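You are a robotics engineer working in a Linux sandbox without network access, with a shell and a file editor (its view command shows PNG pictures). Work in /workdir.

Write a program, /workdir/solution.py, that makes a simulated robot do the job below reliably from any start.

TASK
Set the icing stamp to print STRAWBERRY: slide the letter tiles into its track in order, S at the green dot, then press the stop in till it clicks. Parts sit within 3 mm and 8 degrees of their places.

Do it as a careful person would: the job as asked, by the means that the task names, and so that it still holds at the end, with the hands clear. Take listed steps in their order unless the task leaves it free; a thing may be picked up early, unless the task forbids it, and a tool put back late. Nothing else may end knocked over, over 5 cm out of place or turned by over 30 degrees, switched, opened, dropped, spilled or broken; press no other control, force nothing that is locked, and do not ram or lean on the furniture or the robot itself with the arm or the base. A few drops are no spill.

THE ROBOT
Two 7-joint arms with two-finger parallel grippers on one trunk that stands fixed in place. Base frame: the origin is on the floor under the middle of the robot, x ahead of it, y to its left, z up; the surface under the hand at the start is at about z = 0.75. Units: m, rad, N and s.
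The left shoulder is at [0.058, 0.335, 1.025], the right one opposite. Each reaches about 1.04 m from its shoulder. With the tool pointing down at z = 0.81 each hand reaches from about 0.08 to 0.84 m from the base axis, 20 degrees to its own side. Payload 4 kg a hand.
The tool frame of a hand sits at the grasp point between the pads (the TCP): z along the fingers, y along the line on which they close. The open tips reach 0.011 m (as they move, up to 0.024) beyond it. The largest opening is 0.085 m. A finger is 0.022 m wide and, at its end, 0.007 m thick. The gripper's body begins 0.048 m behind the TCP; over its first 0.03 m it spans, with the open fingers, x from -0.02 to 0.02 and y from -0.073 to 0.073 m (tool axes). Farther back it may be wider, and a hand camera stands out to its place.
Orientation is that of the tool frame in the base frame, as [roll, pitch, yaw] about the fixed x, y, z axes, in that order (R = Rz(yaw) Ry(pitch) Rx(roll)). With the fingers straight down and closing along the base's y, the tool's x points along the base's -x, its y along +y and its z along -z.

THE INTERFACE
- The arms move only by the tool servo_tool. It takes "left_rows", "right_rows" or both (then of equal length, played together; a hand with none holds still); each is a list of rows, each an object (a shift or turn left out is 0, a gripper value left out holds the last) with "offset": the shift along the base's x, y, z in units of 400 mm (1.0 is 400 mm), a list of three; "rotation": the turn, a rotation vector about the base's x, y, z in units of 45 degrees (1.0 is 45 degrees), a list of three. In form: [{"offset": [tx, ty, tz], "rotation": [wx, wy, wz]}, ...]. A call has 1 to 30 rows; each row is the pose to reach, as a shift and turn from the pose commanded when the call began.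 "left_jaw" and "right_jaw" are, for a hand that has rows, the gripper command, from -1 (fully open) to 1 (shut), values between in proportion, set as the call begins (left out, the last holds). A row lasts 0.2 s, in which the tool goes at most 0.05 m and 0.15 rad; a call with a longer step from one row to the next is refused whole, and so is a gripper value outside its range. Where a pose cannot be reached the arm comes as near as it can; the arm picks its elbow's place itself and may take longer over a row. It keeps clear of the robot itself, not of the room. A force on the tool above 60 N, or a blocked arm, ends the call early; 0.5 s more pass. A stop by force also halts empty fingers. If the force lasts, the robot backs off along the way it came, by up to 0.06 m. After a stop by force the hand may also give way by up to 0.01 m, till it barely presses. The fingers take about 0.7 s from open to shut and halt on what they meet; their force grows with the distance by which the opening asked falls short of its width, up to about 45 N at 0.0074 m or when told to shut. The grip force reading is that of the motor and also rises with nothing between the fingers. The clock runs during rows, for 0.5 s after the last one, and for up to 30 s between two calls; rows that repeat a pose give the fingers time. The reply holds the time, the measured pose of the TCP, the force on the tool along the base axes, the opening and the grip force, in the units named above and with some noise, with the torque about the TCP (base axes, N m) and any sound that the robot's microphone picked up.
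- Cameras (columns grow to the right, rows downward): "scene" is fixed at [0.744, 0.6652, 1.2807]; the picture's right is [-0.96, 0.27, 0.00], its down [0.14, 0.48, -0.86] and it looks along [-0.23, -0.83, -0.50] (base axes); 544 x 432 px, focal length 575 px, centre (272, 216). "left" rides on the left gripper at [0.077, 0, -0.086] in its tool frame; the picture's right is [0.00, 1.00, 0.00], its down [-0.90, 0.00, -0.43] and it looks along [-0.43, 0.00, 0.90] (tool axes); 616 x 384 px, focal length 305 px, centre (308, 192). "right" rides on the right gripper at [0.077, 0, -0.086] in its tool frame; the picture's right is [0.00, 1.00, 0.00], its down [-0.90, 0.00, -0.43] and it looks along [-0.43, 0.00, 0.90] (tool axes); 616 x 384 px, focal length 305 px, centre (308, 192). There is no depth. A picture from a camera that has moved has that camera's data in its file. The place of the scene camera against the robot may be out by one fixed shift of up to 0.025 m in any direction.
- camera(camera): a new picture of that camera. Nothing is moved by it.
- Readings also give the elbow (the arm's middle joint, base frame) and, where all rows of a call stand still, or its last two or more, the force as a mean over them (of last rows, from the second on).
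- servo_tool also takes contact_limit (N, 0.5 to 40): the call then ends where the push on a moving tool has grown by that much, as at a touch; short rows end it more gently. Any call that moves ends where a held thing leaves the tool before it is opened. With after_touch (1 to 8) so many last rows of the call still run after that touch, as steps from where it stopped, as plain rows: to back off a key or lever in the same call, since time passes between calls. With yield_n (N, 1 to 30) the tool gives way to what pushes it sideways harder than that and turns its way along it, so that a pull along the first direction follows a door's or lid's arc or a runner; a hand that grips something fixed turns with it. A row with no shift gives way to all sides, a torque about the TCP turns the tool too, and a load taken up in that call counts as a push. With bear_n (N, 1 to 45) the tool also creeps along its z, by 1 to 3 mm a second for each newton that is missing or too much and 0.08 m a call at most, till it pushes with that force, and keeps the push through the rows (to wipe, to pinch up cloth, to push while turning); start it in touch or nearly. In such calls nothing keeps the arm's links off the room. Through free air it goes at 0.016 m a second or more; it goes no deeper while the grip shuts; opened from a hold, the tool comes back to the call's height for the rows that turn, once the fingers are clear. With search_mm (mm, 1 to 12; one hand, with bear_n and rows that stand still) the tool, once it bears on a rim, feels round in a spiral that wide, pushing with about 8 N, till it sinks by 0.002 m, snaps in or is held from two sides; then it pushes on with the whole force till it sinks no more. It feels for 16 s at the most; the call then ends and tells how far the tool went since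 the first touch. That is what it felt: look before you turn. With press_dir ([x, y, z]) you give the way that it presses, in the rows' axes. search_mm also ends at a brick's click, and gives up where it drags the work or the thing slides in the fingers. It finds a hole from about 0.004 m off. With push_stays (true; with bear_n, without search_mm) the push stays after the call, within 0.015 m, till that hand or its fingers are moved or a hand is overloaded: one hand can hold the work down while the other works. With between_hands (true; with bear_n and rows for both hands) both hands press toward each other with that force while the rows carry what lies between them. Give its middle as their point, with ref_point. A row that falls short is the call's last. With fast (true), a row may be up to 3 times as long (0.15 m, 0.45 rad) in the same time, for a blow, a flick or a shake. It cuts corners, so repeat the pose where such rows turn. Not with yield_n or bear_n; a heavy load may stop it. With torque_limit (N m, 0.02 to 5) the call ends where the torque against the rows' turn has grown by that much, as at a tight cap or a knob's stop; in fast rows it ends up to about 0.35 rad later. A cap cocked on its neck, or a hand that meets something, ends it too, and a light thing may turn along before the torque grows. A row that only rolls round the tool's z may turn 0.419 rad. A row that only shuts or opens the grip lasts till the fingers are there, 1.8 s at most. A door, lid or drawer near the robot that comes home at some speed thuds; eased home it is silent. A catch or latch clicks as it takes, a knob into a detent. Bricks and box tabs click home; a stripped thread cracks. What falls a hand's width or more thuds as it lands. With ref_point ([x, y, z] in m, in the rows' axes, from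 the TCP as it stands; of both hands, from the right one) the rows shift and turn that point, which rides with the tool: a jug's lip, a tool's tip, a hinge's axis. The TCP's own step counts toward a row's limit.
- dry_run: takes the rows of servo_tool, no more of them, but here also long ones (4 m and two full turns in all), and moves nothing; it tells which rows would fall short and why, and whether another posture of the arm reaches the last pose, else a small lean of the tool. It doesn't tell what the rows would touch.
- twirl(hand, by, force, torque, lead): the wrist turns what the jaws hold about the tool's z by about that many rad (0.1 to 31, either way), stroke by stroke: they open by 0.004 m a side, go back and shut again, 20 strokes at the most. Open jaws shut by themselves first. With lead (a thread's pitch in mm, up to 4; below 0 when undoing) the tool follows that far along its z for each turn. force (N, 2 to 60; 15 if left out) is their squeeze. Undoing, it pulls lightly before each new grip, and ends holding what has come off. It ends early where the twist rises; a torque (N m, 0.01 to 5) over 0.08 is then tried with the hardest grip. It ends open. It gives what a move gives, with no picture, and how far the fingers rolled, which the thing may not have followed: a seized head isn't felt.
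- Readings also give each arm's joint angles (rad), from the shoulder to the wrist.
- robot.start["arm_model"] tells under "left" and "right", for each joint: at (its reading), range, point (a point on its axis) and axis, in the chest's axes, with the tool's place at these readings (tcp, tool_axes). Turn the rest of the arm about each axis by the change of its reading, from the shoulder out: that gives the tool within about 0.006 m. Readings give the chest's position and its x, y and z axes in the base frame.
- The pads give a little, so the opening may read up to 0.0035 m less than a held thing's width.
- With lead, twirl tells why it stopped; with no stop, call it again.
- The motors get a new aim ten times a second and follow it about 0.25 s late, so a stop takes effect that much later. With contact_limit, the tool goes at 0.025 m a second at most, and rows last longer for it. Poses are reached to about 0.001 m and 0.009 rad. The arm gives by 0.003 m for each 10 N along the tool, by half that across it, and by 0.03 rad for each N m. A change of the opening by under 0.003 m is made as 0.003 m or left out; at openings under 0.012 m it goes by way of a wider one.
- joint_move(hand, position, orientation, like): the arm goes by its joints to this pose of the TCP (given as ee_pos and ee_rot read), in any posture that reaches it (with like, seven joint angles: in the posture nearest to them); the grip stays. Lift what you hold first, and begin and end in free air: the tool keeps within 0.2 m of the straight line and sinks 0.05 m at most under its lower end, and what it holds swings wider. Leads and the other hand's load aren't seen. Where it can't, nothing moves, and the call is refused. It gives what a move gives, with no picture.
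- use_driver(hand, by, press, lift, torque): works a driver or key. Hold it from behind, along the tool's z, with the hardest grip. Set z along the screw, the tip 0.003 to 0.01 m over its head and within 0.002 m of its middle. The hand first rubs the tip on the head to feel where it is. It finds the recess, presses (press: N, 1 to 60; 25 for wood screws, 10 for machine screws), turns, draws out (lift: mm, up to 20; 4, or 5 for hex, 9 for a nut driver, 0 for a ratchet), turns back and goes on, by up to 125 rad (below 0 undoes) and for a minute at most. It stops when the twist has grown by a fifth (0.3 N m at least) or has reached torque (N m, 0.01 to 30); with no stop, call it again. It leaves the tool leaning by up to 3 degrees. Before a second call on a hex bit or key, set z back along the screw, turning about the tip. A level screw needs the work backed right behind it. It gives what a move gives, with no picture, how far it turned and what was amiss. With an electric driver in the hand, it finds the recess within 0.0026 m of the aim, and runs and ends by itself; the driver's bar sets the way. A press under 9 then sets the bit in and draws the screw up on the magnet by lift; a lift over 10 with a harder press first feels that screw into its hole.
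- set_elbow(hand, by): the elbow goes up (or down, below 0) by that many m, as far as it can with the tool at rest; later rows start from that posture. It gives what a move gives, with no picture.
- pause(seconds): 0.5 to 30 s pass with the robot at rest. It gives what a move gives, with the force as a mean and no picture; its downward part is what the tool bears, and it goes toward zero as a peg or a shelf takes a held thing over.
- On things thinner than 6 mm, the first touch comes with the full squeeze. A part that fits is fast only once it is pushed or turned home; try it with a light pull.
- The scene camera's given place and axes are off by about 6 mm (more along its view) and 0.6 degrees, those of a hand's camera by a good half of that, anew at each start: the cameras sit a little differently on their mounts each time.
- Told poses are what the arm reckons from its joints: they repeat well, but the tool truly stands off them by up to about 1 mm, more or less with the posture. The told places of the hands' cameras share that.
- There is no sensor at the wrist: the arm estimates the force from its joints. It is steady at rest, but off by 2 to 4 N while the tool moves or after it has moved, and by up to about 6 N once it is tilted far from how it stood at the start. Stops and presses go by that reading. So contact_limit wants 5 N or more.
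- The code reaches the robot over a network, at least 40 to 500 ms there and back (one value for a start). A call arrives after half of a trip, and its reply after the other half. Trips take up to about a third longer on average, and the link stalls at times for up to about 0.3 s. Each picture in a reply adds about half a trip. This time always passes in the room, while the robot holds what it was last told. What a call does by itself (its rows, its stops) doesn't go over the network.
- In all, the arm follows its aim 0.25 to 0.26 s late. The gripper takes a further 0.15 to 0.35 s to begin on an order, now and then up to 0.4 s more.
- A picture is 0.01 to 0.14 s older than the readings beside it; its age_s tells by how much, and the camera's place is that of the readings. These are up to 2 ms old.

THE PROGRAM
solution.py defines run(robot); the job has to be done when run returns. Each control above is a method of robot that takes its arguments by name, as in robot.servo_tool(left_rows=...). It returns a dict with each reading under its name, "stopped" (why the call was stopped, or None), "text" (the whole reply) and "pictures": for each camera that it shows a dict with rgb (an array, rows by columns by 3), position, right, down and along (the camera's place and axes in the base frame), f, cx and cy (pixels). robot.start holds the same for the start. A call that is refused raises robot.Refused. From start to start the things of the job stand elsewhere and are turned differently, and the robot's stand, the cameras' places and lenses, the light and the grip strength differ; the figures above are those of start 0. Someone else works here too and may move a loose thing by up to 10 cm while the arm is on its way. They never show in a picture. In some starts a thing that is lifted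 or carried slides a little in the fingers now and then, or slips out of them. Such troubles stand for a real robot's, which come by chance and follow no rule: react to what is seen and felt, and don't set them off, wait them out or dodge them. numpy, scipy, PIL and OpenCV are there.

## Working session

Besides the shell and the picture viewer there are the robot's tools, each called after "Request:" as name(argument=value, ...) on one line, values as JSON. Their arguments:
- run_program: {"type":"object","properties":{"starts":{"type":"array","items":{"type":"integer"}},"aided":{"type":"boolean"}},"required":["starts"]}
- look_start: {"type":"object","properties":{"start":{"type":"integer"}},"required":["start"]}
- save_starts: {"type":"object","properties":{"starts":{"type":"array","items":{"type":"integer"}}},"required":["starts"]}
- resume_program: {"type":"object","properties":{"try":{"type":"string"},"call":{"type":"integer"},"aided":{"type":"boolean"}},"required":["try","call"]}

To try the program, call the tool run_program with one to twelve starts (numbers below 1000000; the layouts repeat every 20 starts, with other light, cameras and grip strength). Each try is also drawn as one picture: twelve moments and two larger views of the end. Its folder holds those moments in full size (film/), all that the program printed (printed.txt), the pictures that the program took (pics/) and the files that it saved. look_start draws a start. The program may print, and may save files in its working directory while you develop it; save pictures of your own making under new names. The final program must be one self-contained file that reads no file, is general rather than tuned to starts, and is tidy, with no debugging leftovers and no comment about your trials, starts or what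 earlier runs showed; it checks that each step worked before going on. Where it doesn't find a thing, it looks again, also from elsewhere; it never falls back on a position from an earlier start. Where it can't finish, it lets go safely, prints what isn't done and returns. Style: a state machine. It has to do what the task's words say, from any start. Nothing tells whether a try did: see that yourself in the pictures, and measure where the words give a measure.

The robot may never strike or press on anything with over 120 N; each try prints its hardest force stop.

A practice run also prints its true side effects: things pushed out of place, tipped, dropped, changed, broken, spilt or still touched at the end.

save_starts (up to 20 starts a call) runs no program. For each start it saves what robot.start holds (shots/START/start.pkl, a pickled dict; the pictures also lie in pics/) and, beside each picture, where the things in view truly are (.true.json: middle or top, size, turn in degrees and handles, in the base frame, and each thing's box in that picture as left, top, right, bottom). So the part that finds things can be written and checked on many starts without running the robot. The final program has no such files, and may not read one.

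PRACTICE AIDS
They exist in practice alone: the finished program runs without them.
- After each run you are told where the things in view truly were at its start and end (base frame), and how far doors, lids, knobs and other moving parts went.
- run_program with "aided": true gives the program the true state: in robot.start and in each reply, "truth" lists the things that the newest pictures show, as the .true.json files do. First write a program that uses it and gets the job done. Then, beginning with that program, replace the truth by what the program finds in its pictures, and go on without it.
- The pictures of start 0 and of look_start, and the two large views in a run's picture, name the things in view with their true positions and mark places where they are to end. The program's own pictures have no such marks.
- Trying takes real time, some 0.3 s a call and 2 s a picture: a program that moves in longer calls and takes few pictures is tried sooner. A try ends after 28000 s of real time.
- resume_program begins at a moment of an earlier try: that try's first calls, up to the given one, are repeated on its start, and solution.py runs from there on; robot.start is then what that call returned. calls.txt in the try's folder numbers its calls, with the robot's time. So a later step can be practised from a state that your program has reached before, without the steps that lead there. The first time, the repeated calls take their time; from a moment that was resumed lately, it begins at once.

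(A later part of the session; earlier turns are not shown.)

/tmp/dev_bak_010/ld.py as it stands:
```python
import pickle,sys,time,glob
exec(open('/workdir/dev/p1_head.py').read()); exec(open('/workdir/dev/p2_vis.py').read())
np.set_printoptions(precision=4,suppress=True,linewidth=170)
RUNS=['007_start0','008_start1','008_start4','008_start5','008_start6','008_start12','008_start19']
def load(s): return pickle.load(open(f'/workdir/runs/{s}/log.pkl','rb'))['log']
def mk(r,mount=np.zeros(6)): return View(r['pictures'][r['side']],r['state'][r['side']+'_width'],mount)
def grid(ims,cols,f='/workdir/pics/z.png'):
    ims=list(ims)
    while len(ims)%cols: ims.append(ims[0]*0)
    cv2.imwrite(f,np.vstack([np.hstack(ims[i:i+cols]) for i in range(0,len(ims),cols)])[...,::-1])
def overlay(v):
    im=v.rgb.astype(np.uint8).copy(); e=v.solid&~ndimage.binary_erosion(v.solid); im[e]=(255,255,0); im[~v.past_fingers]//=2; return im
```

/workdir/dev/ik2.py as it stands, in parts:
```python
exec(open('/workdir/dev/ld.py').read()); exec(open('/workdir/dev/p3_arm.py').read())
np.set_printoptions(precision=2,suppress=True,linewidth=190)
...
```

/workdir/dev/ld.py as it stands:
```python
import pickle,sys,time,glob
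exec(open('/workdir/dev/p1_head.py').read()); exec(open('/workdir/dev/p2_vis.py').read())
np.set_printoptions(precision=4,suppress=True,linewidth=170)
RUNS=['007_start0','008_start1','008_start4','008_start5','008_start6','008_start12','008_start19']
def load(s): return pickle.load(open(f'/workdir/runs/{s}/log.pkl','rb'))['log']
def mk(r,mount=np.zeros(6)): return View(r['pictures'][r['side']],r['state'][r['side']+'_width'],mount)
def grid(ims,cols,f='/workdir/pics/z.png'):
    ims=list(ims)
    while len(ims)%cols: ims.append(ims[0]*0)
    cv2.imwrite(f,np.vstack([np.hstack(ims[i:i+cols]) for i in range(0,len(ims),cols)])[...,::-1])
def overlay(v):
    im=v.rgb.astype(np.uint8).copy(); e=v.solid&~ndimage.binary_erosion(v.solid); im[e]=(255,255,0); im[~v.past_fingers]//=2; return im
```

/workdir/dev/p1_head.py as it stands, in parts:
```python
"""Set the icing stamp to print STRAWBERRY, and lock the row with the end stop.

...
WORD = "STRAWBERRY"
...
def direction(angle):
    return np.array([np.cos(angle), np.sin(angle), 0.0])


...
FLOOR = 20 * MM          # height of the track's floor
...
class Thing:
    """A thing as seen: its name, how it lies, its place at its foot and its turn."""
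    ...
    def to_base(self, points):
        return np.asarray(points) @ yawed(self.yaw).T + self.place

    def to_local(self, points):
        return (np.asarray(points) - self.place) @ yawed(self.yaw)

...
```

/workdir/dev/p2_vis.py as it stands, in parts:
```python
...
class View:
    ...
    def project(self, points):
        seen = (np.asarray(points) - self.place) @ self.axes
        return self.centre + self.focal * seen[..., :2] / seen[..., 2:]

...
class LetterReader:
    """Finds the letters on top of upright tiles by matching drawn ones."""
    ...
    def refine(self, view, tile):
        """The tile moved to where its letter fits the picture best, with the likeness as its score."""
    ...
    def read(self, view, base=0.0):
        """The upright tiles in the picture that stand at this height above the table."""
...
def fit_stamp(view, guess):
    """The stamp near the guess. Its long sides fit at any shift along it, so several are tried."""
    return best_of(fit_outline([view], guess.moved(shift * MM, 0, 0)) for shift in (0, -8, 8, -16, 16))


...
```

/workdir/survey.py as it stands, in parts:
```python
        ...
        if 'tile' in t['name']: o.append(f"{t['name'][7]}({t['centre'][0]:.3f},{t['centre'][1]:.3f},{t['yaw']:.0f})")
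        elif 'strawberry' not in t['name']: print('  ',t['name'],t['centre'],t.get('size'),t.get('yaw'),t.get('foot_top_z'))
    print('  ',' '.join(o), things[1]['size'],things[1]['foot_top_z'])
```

View /workdir/runs/012_start31/film.png

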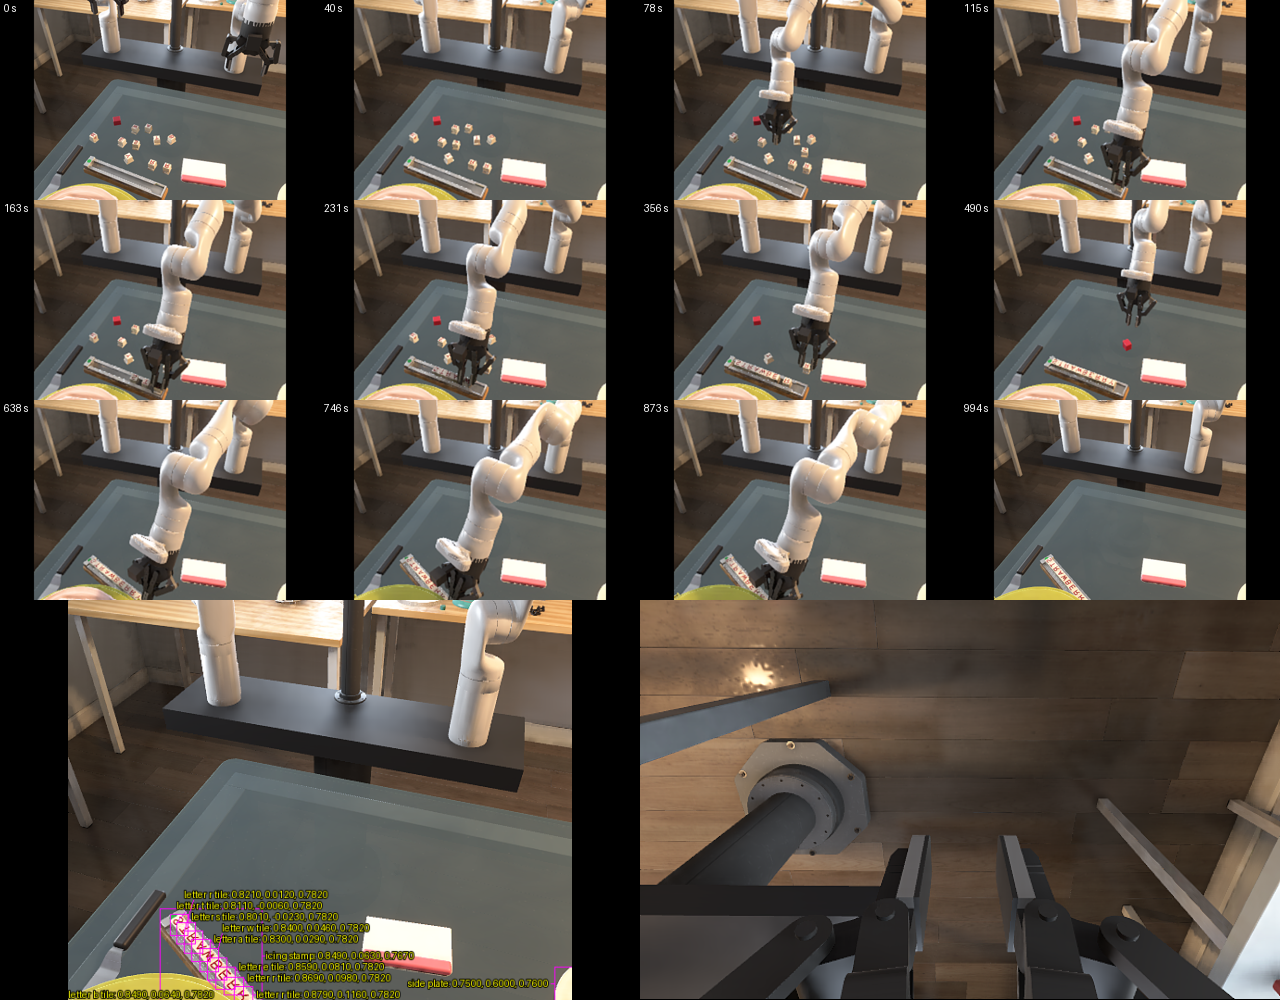

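```bash
cd /workdir; awk '$1+0>517 && $1+0<700' runs/012_start31/trace.txt | cut -c1-250; echo; grep -E "row|pushed|SETB|slid" runs/012_start25/trace.txt | awk '$1+0>640' | cut -c1-150 | head -30; echo; grep -E "row|pushed|SETB|slid" runs/012_start28/trace.txt | tail -28 | cut -c1-150
```

```text
 518.3   pic 77
 518.3 grip stop on its side [600.19 176.91] yaw 216 left h 0.63 t -0.44 cost 0.3/0.7 -> [0.6  0.18] h 0.70 c 1.1
 527.2   width 26.0 [602.82 178.96 759.72]
 527.2 put_down 
 531.0   pic 78
 535.1   down [599.86 175.25 766.38] [600.   175.   765.83] [-1.7, -2.4, 3.7] 26.0
 538.2 choose 
 538.2 search 
 541.2   pic 79
 541.2 choose 
 541.2 inspect 
 542.8   pic 80
 542.8 grip stop upright [594.59 172.02] yaw 40 left h -0.87 t 0.45 cost 0.2/0.2
 549.7   width 26.0 [595.96 170.2  768.29]
 549.7 insert_stop 
 554.6   pic 81
 554.6   held 0.62
 557.9   lowered [-106.85    2.14   49.86] [-2.0, -2.5, 1.0]
 559.7 press 
 561.9   pic 82
 566.2   touch [-107.57    8.95   53.56] [-1.8, -2.2, 0.1]
 566.2 grip stop caught [812.73 199.29] yaw 266 left h -1.12 t 0.45 cost 7.3/0.0 -> [0.75 0.18] h 0.00 c 2.8
 574.1   width 30.4 [813.08 200.04 790.59]
 574.1 put_down 
 575.2 SETBACK it has slipped out of the fingers at [812.98 200.27 816.08] [-107.5     0.18   66.08] j=[-0.241, 1.316, -1.068, 0.658, 0.675, 1.175, 0.874] stopped=stopped in row 3 (left hand): the held thing left the tool; the commanded pose is now t
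 575.2 recover 
 575.2 press 
 577.6   pic 83
 582.4   touch [-107.47    9.46   53.2 ] [-2.1, -2.3, 0.8]
 582.4 grip stop caught [819.9  198.77] yaw 264 left h -1.15 t 0.45 cost 7.5/0.0 -> [0.75 0.18] h 0.00 c 2.8
 589.9   width 30.8 [819.56 199.45 789.77]
 589.9 put_down 
 591.1 SETBACK it has slipped out of the fingers at [818.88 198.46 812.47] [-106.09   -0.98   62.47] j=[-0.195, 1.339, -1.021, 0.545, 0.609, 1.234, 0.965] stopped=stopped in row 3 (left hand): the held thing left the tool; the commanded pose is now t
 591.1 recover 
 591.1 press 
 593.5   pic 84
 598.1   touch [-108.15    9.46   53.46] [-2.4, -1.9, 2.3]
 598.1 grip stop caught [825.19 197.26] yaw 263 left h -1.17 t 0.45 cost 7.7/0.0 -> [0.75 0.18] h 0.00 c 2.9
 605.5   width 0.0 [824.3  196.88 787.97]
 606.9 SETBACK the fingers did not close on it at [824.27 196.54 787.7 ] [-105.67   -0.82   37.7 ] j=[-0.169, 1.372, -0.946, 0.494, 0.536, 1.222, 1.038] stopped=None
 606.9 recover 
 606.9 press 
 610.4   pic 85
 612.1   pic 86
 614.8   pic 87
 620.6   touch [-108.24    9.8    53.51] [-3.0, -1.5, 1.5]
 620.6 grip stop caught [862.1  188.05] yaw 252 left h -0.84 t 0.45 cost 13.2/0.0 -> [0.85 0.28] h 0.00 c 3.0
 627.7   width 0.0 [865.45 193.72 800.53]
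 630.4 SETBACK the fingers did not close on it at [865.22 193.95 800.01] [-113.08    1.15   50.01] j=[-0.108, 1.306, -0.738, 0.539, 0.443, 1.047, 0.675] stopped=None
 630.4 recover 
 630.4 press 
 634.6   pic 88
 635.7   pic 89
 640.9   touch [-107.01    9.9    53.46] [-1.2, -2.3, 2.3]
 640.9 grip stop caught [872.76 183.79] yaw 249 left h 0.16 t 0.45 cost 18.8/0.0 -> [0.85 0.28] h 0.00 c 3.1
 647.7   width 0.0 [872.97 185.64 800.23]
 650.1 SETBACK the fingers did not close on it at [873.28 185.35 800.29] [-108.14   -0.07   50.29] j=[0.192, 1.185, -0.192, 0.674, 0.45, 0.902, -0.604] stopped=None
 650.1 recover 
 650.1 press 
 653.5   pic 90
 658.6   touch [-109.33    8.18   53.54] [-0.7, -1.1, 3.1]
 658.6 grip stop caught [876.95 177.59] yaw 248 left h 0.13 t 0.45 cost 18.9/0.0 -> [0.88 0.25] h 0.00 c 3.2
 665.8   width 0.0 [875.61 175.51 796.98]
 667.2 SETBACK the fingers did not close on it at [875.7  176.18 796.18] [-104.73   -0.62   46.18] j=[0.197, 1.204, -0.206, 0.646, 0.45, 0.909, -0.567] stopped=None
 667.2 recover 
 667.2 press 
 669.6   pic 91
 670.7   pic 92
 675.2   touch [-107.61    8.02   59.58] [-4.4, 0.7, 2.1]
 675.2 grip stop caught [886.21 168.33] yaw 245 left h 0.09 t 0.45 cost 19.0/0.0 -> [0.88 0.25] h 0.00 c 3.2
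 681.5   width 0.0 [890.43 168.22 799.71]
 684.1 SETBACK the fingers did not close on it at [889.44 168.45 797.06] [-107.99    2.88   47.06] j=[0.19, 1.246, -0.248, 0.557, 0.459, 0.937, -0.496] stopped=None
 684.1 recover 
 684.1 press 
 688.1   pic 93
 689.2   pic 94
 694.1   touch [-109.04   10.36   53.98] [-1.2, -2.9, 2.0]
 694.1 SETBACK it is caught out of reach at [905.24 156.83 803.98] [-109.04   10.36   53.98] j=[0.087, 1.37, -0.534, 0.276, 0.398, 1.094, 0.295] stopped=stopped in row 6 (left hand): the force on the tool changed by as much as was asked; the commande
 694.1 recover 
 694.1 press 
 696.9   pic 95

 644.7   pushed [-87.53  -9.42  38.73] [-0.7, -2.3, 2.1]
 649.1   row [('B', ([-21.8,  -0.1]), 0), ('E', ([-42.4,  -0.3]), 0), ('R', ([-71.8,  -0.3]), 0)]
 705.9   slid [-75.82  -2.71  38.85] [1.7, -2.2, -1.1]
 706.9 check_row 
 709.4   row [('E', ([-22.3,  -0.5]), -2), ('R', ([-42.6,  -0.5]), -1), ('R', ([-78.6,  -0. ]), 0)]
 719.3   pushed [-78.08  -9.74  39.68] [1.5, -2.4, 1.1]
 723.2   row [('E', ([-22.7,  -0.6]), -2), ('R', ([-42.9,  -0.5]), -1), ('R', ([-63.3,  -0.3]), 0)]
 730.4   pushed [-78.7   -9.53  38.88] [0.9, -0.9, 0.2]
 734.1   row [('E', ([-22.7,  -0.6]), -1), ('R', ([-42.9,  -0.6]), -1), ('R', ([-62.9,  -0.4]), -1)]
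 742.6   pushed [-78.28  -9.1   39.37] [1.1, -1.6, 1.4]
 747.1   row [('E', ([-22.5,  -0.6]), -1), ('R', ([-42.8,  -0.6]), -1), ('R', ([-62.7,  -0.4]), -1)]
 754.5   pushed [-77.97  -8.41  39.38] [-0.4, -2.5, -0.8]
 758.2   row [('E', ([-22.4,  -0.7]), -1), ('R', ([-42.6,  -0.8]), -1), ('R', ([-62.5,  -0.5]), -1)]
 765.4   pushed [-78.18  -9.35  38.71] [-0.6, -1.9, 0.1]
 766.4 SETBACK it does not slide along the track at [ 755.34 -112.45  788.81] [-82.03  -9.11  38.81] j=[0.154, 0.911, -0.248, 1.429, 0.545, 0.304, -1.
 766.4 check_row 
 769.1   row [('E', ([-22.4,  -0.6]), -1), ('R', ([-42.6,  -0.6]), -1), ('R', ([-62.5,  -0.3]), -1)]
 776.3   pushed [-78.45  -8.37  38.69] [-2.8, -2.4, 2.9]
 779.9   row [('E', ([-22.3,  -0.5]), -1), ('R', ([-42.5,  -0.6]), -1), ('R', ([-62.4,  -0.3]), -1)]
 787.8   pushed [-78.64  -9.98  39.04] [-1.2, -2.2, 0.9]
 792.3   row [('E', ([-22.2,  -0.6]), -2), ('R', ([-42.4,  -0.6]), -1), ('R', ([-62.4,  -0.3]), -1)]
 799.7   pushed [-78.65  -9.27  39.99] [-1.5, -1.0, 1.1]
 804.1   row [('E', ([-22.4,  -0.6]), -1), ('R', ([-42.6,  -0.6]), -1), ('R', ([-62.5,  -0.2]), -1)]
 812.0   pushed [-78.52  -9.62  39.73] [0.9, -1.0, 0.3]
 816.6   row [('E', ([-22.1,  -0.6]), -1), ('R', ([-42.4,  -0.6]), -1), ('R', ([-62.3,  -0.4]), -1)]
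 824.6   pushed [-78.93  -9.48  38.87] [0.0, -2.0, 2.4]
 825.8 SETBACK it does not slide along the track at [ 754.66 -113.33  788.87] [-82.97  -8.46  38.87] j=[0.175, 0.906, -0.208, 1.428, 0.436, 0.298, -0.
 825.8 check_row 
 828.6   row [('E', ([-22.4,  -0.6]), -1), ('R', ([-42.5,  -0.6]), -2), ('R', ([-62.5,  -0.3]), -1)]
 835.3   pushed [-78.43  -9.32  38.87] [-1.6, -4.9, 1.1]

 367.3   pushed [-78.23   8.36  39.34] [-2.3, -2.6, -1.1]
 370.4   row [('E', ([-22.4,   0.5]), 3), ('R', ([-42.5,   0.5]), 3), ('R', ([-62.4,   0.5]), 3)]
 375.8   pushed [-78.19   9.03  39.17] [-1.7, -1.6, -0.4]
 378.6   row [('E', ([-22.3,   0.5]), 3), ('R', ([-42.4,   0.5]), 3), ('R', ([-62.3,   0.5]), 3)]
 384.1   pushed [-78.29   9.1   38.97] [-2.3, -2.4, -3.4]
 384.9 SETBACK it does not slide along the track at [759.39  55.95 789.2 ] [-82.36   8.75  39.2 ] j=[0.161, 0.967, -0.278, 1.3, 0.136, 0.375, -0.396] 
 384.9 check_row 
 387.0   row [('E', ([-22.2,   0.5]), 3), ('R', ([-42.4,   0.5]), 3), ('R', ([-62.4,   0.5]), 3)]
 392.5   pushed [-78.32   8.61  38.48] [-1.6, -1.7, -1.7]
 396.0   row [('E', ([-22.2,   0.5]), 3), ('R', ([-42.3,   0.5]), 3), ('R', ([-62.2,   0.5]), 3)]
 401.4   pushed [-78.05   8.68  38.68] [-2.2, -0.8, -0.9]
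 404.4   row [('E', ([-22.1,   0.5]), 3), ('R', ([-42.2,   0.5]), 3), ('R', ([-62.2,   0.5]), 3)]
 427.9   slid [-95.66   4.45  38.36] [1.0, -1.9, -1.8]
 428.7 check_row 
 430.6   row [('R', ([-42.3,   0.5]), 3), ('R', ([-62.2,   0.5]), 3), ('Y', ([-98.7,   0.1]), 0)]
 437.1   pushed [-98.33   8.81  38.63] [-2.2, -0.8, -1.8]
 440.1   row [('R', ([-42.1,   0.5]), 3), ('R', ([-62. ,   0.5]), 3), ('Y', ([-82.9,   0.3]), 3)]
 445.6   pushed [-98.88   8.6   38.94] [-2.8, -1.1, -1.9]
 448.5   row [('R', ([-42.4,   0.5]), 3), ('R', ([-62.3,   0.5]), 3), ('Y', ([-83.2,   0.5]), 3)]
 454.0   pushed [-98.43   9.24  39.19] [-1.9, -2.3, -0.9]
 456.9   row [('R', ([-42.4,   0.6]), 3), ('R', ([-62.3,   0.5]), 3), ('Y', ([-82.2,   0.4]), 3)]
 462.4   pushed [-97.82   8.39  38.94] [-2.2, -2.6, -1.0]
 465.5   row [('R', ([-42.3,   0.5]), 3), ('R', ([-62.2,   0.5]), 3), ('Y', ([-82.2,   0.4]), 3)]
 470.9   pushed [-98.36   9.11  39.87] [-1.2, -3.5, -2.6]
 471.7 SETBACK it does not slide along the track at [760.35  76.97 789.57] [-102.77    8.72   39.57] j=[0.157, 0.949, -0.211, 1.321, -0.047, 0.37, -0.
 471.7 check_row 
 474.0   row [('R', ([-42.1,   0.6]), 3), ('R', ([-62.1,   0.6]), 3), ('Y', ([-82. ,   0.4]), 3)]
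 528.2   row [('S', ([97.5,  0.5]), 3), ('T', ([77.4,  0.5]), 3), ('R', ([57.5,  0.5]), 3), ('A', ([37.6,  0.6]), 2), ('W', ([17.8,  0.5]), 3), ('B', 
```

```bash
cd /workdir; cat > /tmp/v.py <<'E'
exec(open('/workdir/dev/ld.py').read())
log=load('012_start31')
ims=[]
for i in (64,65,66,70,71,72,73,74,75,77,79,80,81,82,83):
    r=log[i]; T=[t for t in r.get('truth',[]) if t['name']=='end stop']
    print(i,r['tag'],[{k:t[k] for k in('centre','size','yaw','tilt','foot_top_z')} for t in T])
    if T:
        v=mk(r,r['mount']); p=v.project(np.array(T[0]['centre'])).astype(int)
        im=cv2.getRectSubPix(v.rgb.astype(np.uint8),(100,100),(float(p[0]),float(p[1])))
        im=cv2.resize(im,None,fx=3,fy=3,interpolation=cv2.INTER_CUBIC); cv2.putText(im,str(i),(5,20),0,0.7,(255,255,0),2); ims.append(im)
grid(ims,5)
E
python3 /tmp/v.py
```

```text
64 check_row [{'centre': [0.593, -0.039, 0.76], 'size': [0.026, 0.026, 0.021], 'yaw': 32.0, 'tilt': 0, 'foot_top_z': [0.75, 0.771]}]
65 inspect [{'centre': [0.593, -0.039, 0.76], 'size': [0.026, 0.026, 0.021], 'yaw': 32.0, 'tilt': 0, 'foot_top_z': [0.75, 0.771]}]
66 press [{'centre': [0.648, 0.168, 0.763], 'size': [0.026, 0.026, 0.021], 'yaw': -134.0, 'tilt': 90, 'foot_top_z': [0.75, 0.776]}]
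70 search [{'centre': [0.648, 0.168, 0.763], 'size': [0.026, 0.026, 0.021], 'yaw': -134.0, 'tilt': 90, 'foot_top_z': [0.75, 0.776]}]
71 search [{'centre': [0.648, 0.168, 0.763], 'size': [0.026, 0.026, 0.021], 'yaw': -134.0, 'tilt': 90, 'foot_top_z': [0.75, 0.776]}]
72 search [{'centre': [0.648, 0.168, 0.763], 'size': [0.026, 0.026, 0.021], 'yaw': -134.0, 'tilt': 90, 'foot_top_z': [0.75, 0.776]}]
73 search [{'centre': [0.648, 0.168, 0.763], 'size': [0.026, 0.026, 0.021], 'yaw': -134.0, 'tilt': 90, 'foot_top_z': [0.75, 0.776]}]
74 search [{'centre': [0.648, 0.168, 0.763], 'size': [0.026, 0.026, 0.021], 'yaw': -134.0, 'tilt': 90, 'foot_top_z': [0.75, 0.776]}]
75 inspect [{'centre': [0.648, 0.168, 0.763], 'size': [0.026, 0.026, 0.021], 'yaw': -134.0, 'tilt': 90, 'foot_top_z': [0.75, 0.776]}]
77 inspect [{'centre': [0.6, 0.176, 0.763], 'size': [0.026, 0.026, 0.021], 'yaw': -53.0, 'tilt': 90, 'foot_top_z': [0.75, 0.776]}]
79 search [{'centre': [0.595, 0.171, 0.761], 'size': [0.026, 0.026, 0.021], 'yaw': -50.0, 'tilt': 180, 'foot_top_z': [0.75, 0.771]}]
80 inspect [{'centre': [0.595, 0.171, 0.761], 'size': [0.026, 0.026, 0.021], 'yaw': -50.0, 'tilt': 180, 'foot_top_z': [0.75, 0.771]}]
81 insert_stop [{'centre': [0.767, 0.202, 0.805], 'size': [0.026, 0.026, 0.021], 'yaw': -4.0, 'tilt': 180, 'foot_top_z': [0.795, 0.816]}]
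82 press [{'centre': [0.814, 0.199, 0.785], 'size': [0.026, 0.026, 0.021], 'yaw': -1.0, 'tilt': 157, 'foot_top_z': [0.77, 0.8]}]
83 press [{'centre': [0.821, 0.199, 0.785], 'size': [0.026, 0.026, 0.021], 'yaw': -6.0, 'tilt': 157, 'foot_top_z': [0.77, 0.8]}]
```

View /workdir/pics/z.png

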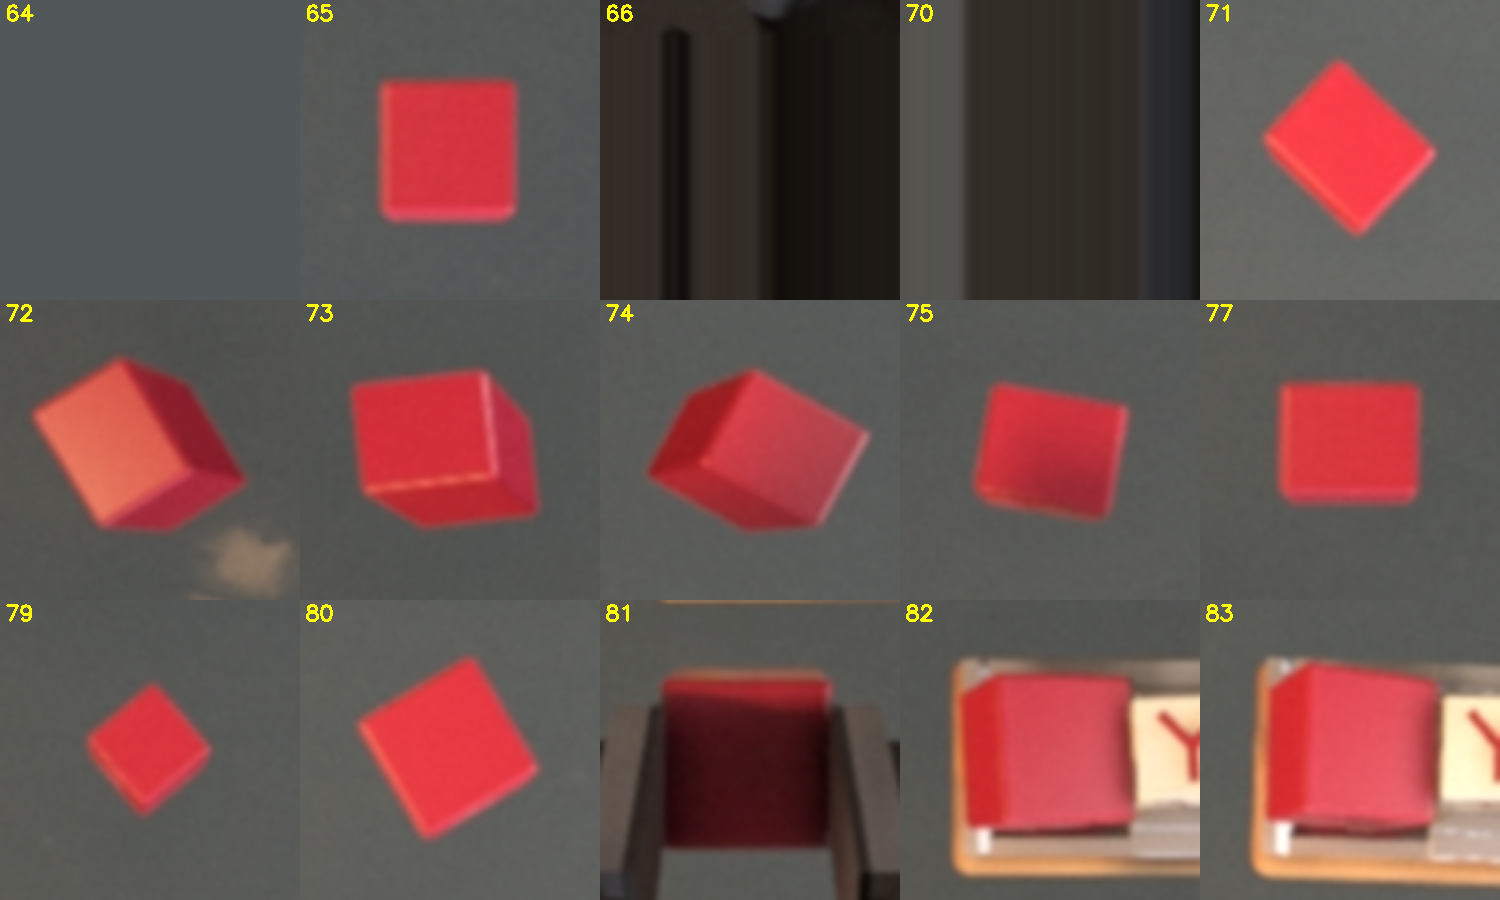

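```bash
cd /workdir; cat > /tmp/v.py <<'E'
exec(open('/workdir/dev/ld.py').read())
np.set_printoptions(precision=1,suppress=True,linewidth=170)
rd=LetterReader();A=[]
for s in (12,20,21,22,23,25,26,27,28,29,30):
    log=load(f'012_start{s}'); r=log[-1]; T=r['truth']
    st=[t for t in T if t['name']=='icing stamp'][0]; til=np.array([t['centre'] for t in T if 'tile' in t['name']]); sp=[t['centre'] for t in T if t['name']=='end stop']
    c=np.array(st['centre']); d=direction(np.radians(st['yaw'])); x=np.sort((til-c)@d)[::-1]*1000
    v=mk(r,r['mount']); me=fit_stamp(v,Thing('stamp',*r['stamp']))
    seen=sorted(rd.read(v,FLOOR),key=lambda t:-me.to_local(t.place)[0]); xs=np.array([me.to_local(t.place)[0]*1000 for t in seen])
    row=[np.mean(x+20*np.arange(len(x))),x[0]-x[-1],(np.array(sp[0])-c)@d*1000 if sp else np.nan,*(-me.to_local(c)[:2]*1000),xs[0],xs[-1]]
    A.append(row); print(s,np.array(row),''.join(t.name for t in seen),min(t.score for t in seen))
    if s==30:
        for i,n in enumerate(WORD): print(n,round(rd.refine(v,Thing(n,me.to_base([0.098-0.02*i,0,FLOOR]),me.yaw)).score,2),end=' ')
        print(); im=v.rgb.astype(np.uint8).copy(); im2=im.copy(); im2[v.red]=(0,255,0); im2[~v.solid]//=3; grid([cv2.resize(a[100:220,100:520],None,fx=3,fy=3) for a in(im,im2)],1)
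print(np.nanmean(A,0),np.nanstd(A,0))
E
python3 /tmp/v.py; grep -h -B3 -A8 insert_stop runs/012_start{20,21,25,26}/trace.txt | grep -E "held|lowered|touch|press [0-9]" | cut -c1-120; grep -h "held" runs/012_start*/trace.txt | awk 'NF==7{print $4}' | sort -n | awk '{a[NR]=$1}END{print a[1],a[int(NR*.1)],a[int(NR/2)],a[int(NR*.9)],a[NR]}'; ls start0/pics
```

```text
12 [  98.2  180.  -105.     0.4    0.4   97.3  -82.2] STRAWBERRY 0.9524429440498352
20 [  98.7  178.9 -105.2    1.2   -1.3   98.1  -81.3] STRAWBERRY 0.9350907206535339
21 [  98.5  179.5 -106.3    0.4    1.    98.2  -80.8] STRAWBERRY 0.9398489594459534
22 [  98.7  179.  -106.     0.    -1.5   98.4  -80.7] STRAWBERRY 0.9513550400733948
23 [  99.3  178.8 -105.5    0.4    0.5   98.5  -81.3] STRAWBERRY 0.955567479133606
25 [  99.1  179.3 -105.5   -2.4   -1.6   98.9  -80.7] STRAWBERRY 0.9462626576423645
26 [  98.   179.5 -105.7   -1.4    0.1   98.4  -81.1] STRAWBERRY 0.9582617878913879
27 [  97.9  178.9 -105.6   -2.2   -1.4   97.8  -80.4] STRAWBERRY 0.9369971752166748
28 [  97.9  179.2 -105.2   -0.7   -1.1   97.5  -82.1] STRAWBERRY 0.9331097602844238
29 [  99.3  179.5 -105.3    2.6   -0.6   98.2  -81.8] STRAWBERRY 0.9597102999687195
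30 [  98.6  179.4 -105.1    0.7   -0.3   98.4  -81.6] STRWBERRY 0.9632607698440552
S 0.98 T 0.97 R 0.98 A 0.96 W 0.96 B 0.98 E 0.98 R 0.98 R 0.98 Y 0.97 
[  98.6  179.3 -105.5   -0.1   -0.5   98.2  -81.3] [0.5 0.3 0.4 1.4 0.9 0.5 0.6]
 461.7   held -0.69
 465.2   lowered [-105.97    2.82   50.08] [-1.2, 0.2, 0.1]
 475.5   touch [-108.3     8.23   47.29] [1.9, -1.9, 2.2]
 478.8   press 20 [-108.77    9.55   46.87] [-5.6, 1.2, 19.7] False
 482.1   press 30 [-108.32   10.26   45.75] [-9.8, 0.6, 28.6] True
 444.5   held -0.15
 447.8   lowered [-105.84    2.52   49.8 ] [0.0, 0.8, 0.2]
 456.0   touch [-107.77    9.65   47.48] [-1.1, -0.6, 0.7]
 459.2   press 20 [-107.29   11.18   46.03] [-6.6, 2.7, 20.3] True
1080.7   held -1.1
1084.8   lowered [-106.19   -3.31   49.11] [-1.1, -0.9, 1.6]
1095.2   touch [-108.42   -9.37   47.48] [0.6, -2.5, 3.1]
1098.6   press 20 [-107.96  -10.71   47.07] [-4.3, -3.8, 19.8] False
1102.0   press 30 [-107.89  -11.38   46.31] [-7.6, -4.8, 29.6] True
 447.9   held 0.75
 452.2   lowered [-105.71    2.03   50.88] [2.0, -1.0, 1.3]
 463.4   touch [-107.74    9.52   47.78] [1.7, -0.3, 3.0]
 467.0   press 20 [-107.93   10.69   46.38] [-4.8, -3.7, 20.3] True
-1.91 -1.22 -0.02 0.91 1.83
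000_left.json
000_left.png
000_right.json
000_right.png
000_scene.json
000_scene.png
```

View /workdir/pics/z.png

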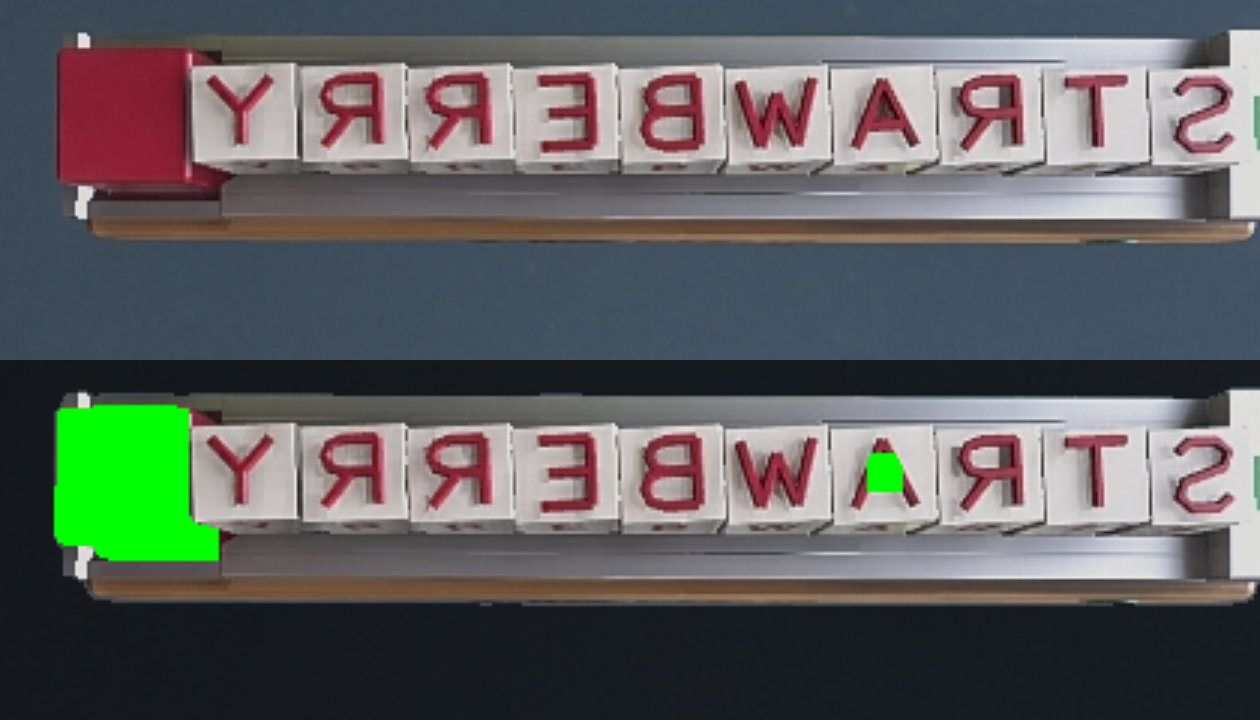

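```bash
cd /workdir; cat > /tmp/v.py <<'E'
exec(open('/workdir/dev/ld.py').read())
np.set_printoptions(precision=2,suppress=True,linewidth=170)
for s in (12,20,21,22,23,25,26,27,28,29,30,31):
    M=pickle.load(open(f'/workdir/runs/012_start{s}/log.pkl','rb'))['moves']
    E=[];F=[]
    for a,m in zip(M,M[1:]):
        if m['opt'].get('contact_limit')==8 and not m['stopped'] and abs(m['tip'][2]-0.7885)<0.002 and 'contact_limit' not in a['opt'] and a['tip'][2]>0.803 and a['tip'][2]<0.809:
            E.append((m['tip']-m['poses'][-1][0])*1000); F.append((a['tip']-a['poses'][-1][0])*1000)
    E=np.array(E);F=np.array(F);print(s,len(E),'low',E.mean(0),E.std(0),'above',F.mean(0),F.std(0),'diff',(E-F).std(0))
E
python3 /tmp/v.py; grep -c lowered runs/012_start*/trace.txt; grep -E "grip stop" -B4 runs/012_start22/trace.txt | cut -c1-150; tail -1 runs/012_start22/trace.txt; awk '$2>425 && $2<445' runs/012_start22/calls.txt
```

```text
12 8 low [-0.07 -0.15 -0.2 ] [0.27 0.26 0.21] above [ 0.14  0.3  -0.44] [0.27 0.36 0.26] diff [0.36 0.41 0.37]
20 10 low [ 0.21  0.03 -0.21] [0.17 0.2  0.37] above [-0.07  0.04 -0.39] [0.34 0.31 0.3 ] diff [0.33 0.42 0.44]
21 10 low [-0.03 -0.04 -0.16] [0.16 0.28 0.44] above [-0.09  0.29 -0.4 ] [0.28 0.46 0.44] diff [0.28 0.49 0.64]
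22 10 low [-0.06 -0.06 -0.15] [0.42 0.39 0.31] above [ 0.01  0.14 -0.34] [0.33 0.42 0.35] diff [0.58 0.62 0.52]
23 9 low [-0.09  0.08 -0.27] [0.28 0.31 0.38] above [-0.06 -0.13 -0.52] [0.3  0.53 0.72] diff [0.46 0.76 0.76]
25 10 low [0.03 0.18 0.08] [0.24 0.3  0.27] above [-0.09  0.09 -0.12] [0.26 0.26 0.49] diff [0.36 0.32 0.47]
26 11 low [ 0.06  0.13 -0.19] [0.29 0.28 0.37] above [-0.15 -0.03 -0.26] [0.21 0.39 0.61] diff [0.32 0.55 0.7 ]
27 9 low [ 0.04 -0.12 -0.17] [0.27 0.32 0.34] above [ 0.03  0.15 -0.24] [0.26 0.35 0.27] diff [0.32 0.29 0.44]
28 10 low [ 0.12 -0.27  0.27] [0.33 0.27 0.76] above [-0.03  0.3  -0.19] [0.27 0.32 0.49] diff [0.44 0.47 0.9 ]
29 7 low [-0.1   0.05 -0.17] [0.32 0.51 0.44] above [ 0.11 -0.03 -0.11] [0.18 0.49 0.4 ] diff [0.36 0.51 0.63]
30 10 low [ 0.   -0.04 -0.17] [0.2  0.31 0.35] above [ 0.02  0.16 -0.32] [0.34 0.35 0.68] diff [0.35 0.41 0.68]
31 9 low [-0.01 -0.15 -0.  ] [0.37 0.3  0.45] above [-0.15  0.14 -0.24] [0.25 0.33 0.46] diff [0.36 0.57 0.41]
runs/012_start12/trace.txt:14
runs/012_start20/trace.txt:11
runs/012_start21/trace.txt:11
runs/012_start22/trace.txt:11
runs/012_start23/trace.txt:12
runs/012_start25/trace.txt:11
runs/012_start26/trace.txt:11
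runs/012_start27/trace.txt:13
runs/012_start28/trace.txt:11
runs/012_start29/trace.txt:12
runs/012_start30/trace.txt:11
runs/012_start31/trace.txt:15
 436.2   row [('R', ([-40.6,   0.5]), 3), ('R', ([-60.5,   0.4]), 4), ('Y', ([-80.8,   0.3]), 4)]
 436.2 choose 
 436.2 inspect 
 439.7   pic 56
 439.7 grip stop upright [532.85 -29.12] yaw 22 left h -1.18 t 0.45 cost 0.2/0.2
[array([ 2.96, -0.51, -5.74,  2.26, -0.88,  3.58]), array([ 3.33, -0.4 ,  3.45,  3.32,  2.98, -0.56])]284 425.9 s servo_tool
285 426.1 s camera
286 427.5 s servo_tool
287 429.1 s servo_tool
288 430.9 s servo_tool
289 432.9 s servo_tool
290 433.8 s servo_tool
291 434.7 s servo_tool
292 436.2 s servo_tool
293 436.4 s camera
294 439.7 s servo_tool
295 439.9 s camera
296 441.2 s servo_tool
297 442.1 s servo_tool
298 443.8 s servo_tool
```

```bash
cd /workdir; ls; ls dev; cat dev/mk.sh; cat dev/dbg.py; cat dev/s1.py; wc -l dev/p*.py
```

```text
dev
pics
runs
shots
solution.py
start0
survey.py
aided.py
base.py
cal004.npy
cal1.py
dbg.py
geo.py
glyphs.py
ik1.py
ik2.py
ld.py
meanglyph.pkl
meanink.pkl
mk.sh
mont.py
mounts.pkl
p1_head.py
p2_vis.py
p3_arm.py
p4_plan.py
p5_job.py
s1.py
t1.py
t2.py
t3.py
t4.py
t5.py
t6.py
t7.py
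t8.py
tri.py
#!/bin/bash
# mk.sh [extra files]: debug build;  mk.sh final: final build
cd /workdir
if [ "$1" = final ]; then cat dev/p[1-5]_*.py | python3 -c "
import sys,re
s=sys.stdin.read(); s=re.sub(r'\n    def debug\(self, \*a\):\n        pass\n','',s); s=re.sub(r'\n *self\.debug\(.*','',s); sys.stdout.write(s)" > solution.py
else cat dev/p[1-5]_*.py dev/dbg.py "$@" > solution.py; fi
python3 -c "import ast;ast.parse(open('solution.py').read())"; wc -l solution.py


import pickle, time, traceback
np.set_printoptions(precision=2, suppress=True, linewidth=200)
LOG = []; TRACE = []
def _t(job): return max(h.reply['clock'] for h in job.hands)
def _dbg(self, *a): TRACE.append(f"{_t(self):6.1f}   " + ' '.join(str(round(x, 2) if isinstance(x, float) else x) for x in a).replace('array', ''))
Job.debug = _dbg
def _picture(self):
    r = self.robot.camera(camera=self.side); r['side'] = self.side; r['state'] = {k: v for k, v in self.reply.items() if k not in ('truth', 'text', 'pictures', 'arm_model')}
    r['tag'] = JOB.statename; r['mount'] = self.mount; r['stamp'] = JOB.planner and (JOB.stamp.place, JOB.stamp.yaw); TRACE.append(f"{_t(JOB):6.1f}   pic {len(LOG)}"); LOG.append(r)
    return View(r["pictures"][self.side], self.reading("width"), self.mount)
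Hand.picture = _picture
MOVES = []
_sv = Hand._servo
def _servo(self, poses, **o):
    j0 = self.reading('joint angles'); a = (self.aim_tip, self.aim_axes)
    try: return _sv(self, poses, **o)
    finally: MOVES.append(dict(side=self.side, start=a, poses=poses, j0=j0, j1=self.reading('joint angles'), tip=self.tip, stopped=self.reply['stopped'], opt=o, t=_t(JOB)))
Hand._servo = _servo
def _wrap(name):
    f = getattr(Job, name)
    def g(self):
        self.statename = name; x = ''
        if name == 'grip':
            p = self.plan; x = f"{self.part.name} {self.part.lie} {self.part.place[:2]*1000} yaw {np.degrees(self.part.yaw):.0f} {p.grip.hand.side} h {p.grip.heading:.2f} t {p.grip.tilt:.2f} cost {p.grip.cost:.1f}/{p.cost:.1f}" + (f" -> {p.release.tip[:2]} h {p.release.heading:.2f} c {p.release.cost:.1f}" if p.release else '')
        TRACE.append(f"{_t(self):6.1f} {name} {x}")
        try: return f(self)
        except Exception as e:
            if not isinstance(e, Setback): TRACE.append(traceback.format_exc())
            TRACE.append(f"{_t(self):6.1f} SETBACK {e} at {self.hand.tip*1000} " + str(self.planner and self.stamp.to_local(self.hand.tip)*1000) + f" j={self.hand.reading('joint angles')} stopped={self.hand.reply['stopped']}"); raise
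    setattr(Job, name, g)
for n in [n for n in 'survey read_track choose search inspect grip put_down insert_tile check_row insert_stop press finish recover give_up compare'.split() if hasattr(Job, n)]: _wrap(n)
_pk = Hand.park
def _park(self):
    j = np.array(self.reading('joint angles')); _pk(self); TRACE.append(f"{_t(JOB):6.1f}   parked {self.side} from {j}")
Hand.park = _park
def run(robot):
    global JOB
    JOB = Job(robot)
    try: (globals().get('scenario') or Job.run)(JOB)
    except Exception: print(traceback.format_exc())
    finally:
        print('clock', _t(JOB), 'pics', len(LOG))
        TRACE.append(str([h.mount*1000 for h in JOB.hands]))
        open('trace.txt', 'w').write('\n'.join(TRACE)); pickle.dump({'log': LOG, 'moves': MOVES, 'model': robot.start['arm_model']}, open('log.pkl', 'wb'))

def scenario(job):
    job.statename = 's'
    rng = np.random.default_rng(0)
    robot = job.hands[0].robot
    for hand in job.hands:
        job.use(hand)
        if hand.side == 'left':
            rows = [hand._row(np.array([0.6, 0.1, 0.9]), tool_axes(0, 0.4)), hand._row(np.array([1.3, 0.1, 0.9]), tool_axes(0, 0.4))]
            r = robot.dry_run(left_rows=rows); print({k: v for k, v in r.items() if k not in ('pictures', 'truth')})
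            r = robot.dry_run(left_rows=rows[:1]); print(r['text'])
        for k in range(22):
            while True:
                tip = np.array([rng.uniform(0.4, 0.72), hand.outward * rng.uniform(-0.15, 0.25), 0.87]); h = rng.uniform(-2, 2); t = rng.choice([-0.43, 0.45, 0.45, 0.8])
                if hand.strain(tip, h, t) < 5: break
            try: hand.move(tip, h, t)
            except Setback as e: print(k, e, hand.reply['text'][:300] if k < 10 else '')
            j = np.array(hand.reading('joint angles'))
            if j[5] < 0 and abs(j[4]) > 1.3:
                hand.move(tip + UP * 0.1, contact_limit=30) if False else hand.rise(0.22)
                t0 = hand.reply['clock']
                try:
                    hand.reply = robot.joint_move(hand=hand.side, position=hand.reading("ee_pos"), orientation=hand.reading("ee_rot"), like=[j[0], 0.7, 0, 1.6, 0, 0.7, 0])
                    hand._aim_at_reading(); print(k, 'flip', j, '->', np.array(hand.reading('joint angles')), round(hand.reply['clock'] - t0, 1))
                except robot.Refused as e: print('refused', e)
  148 dev/p1_head.py
  342 dev/p2_vis.py
  249 dev/p3_arm.py
  149 dev/p4_plan.py
  553 dev/p5_job.py
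 1441 total
```

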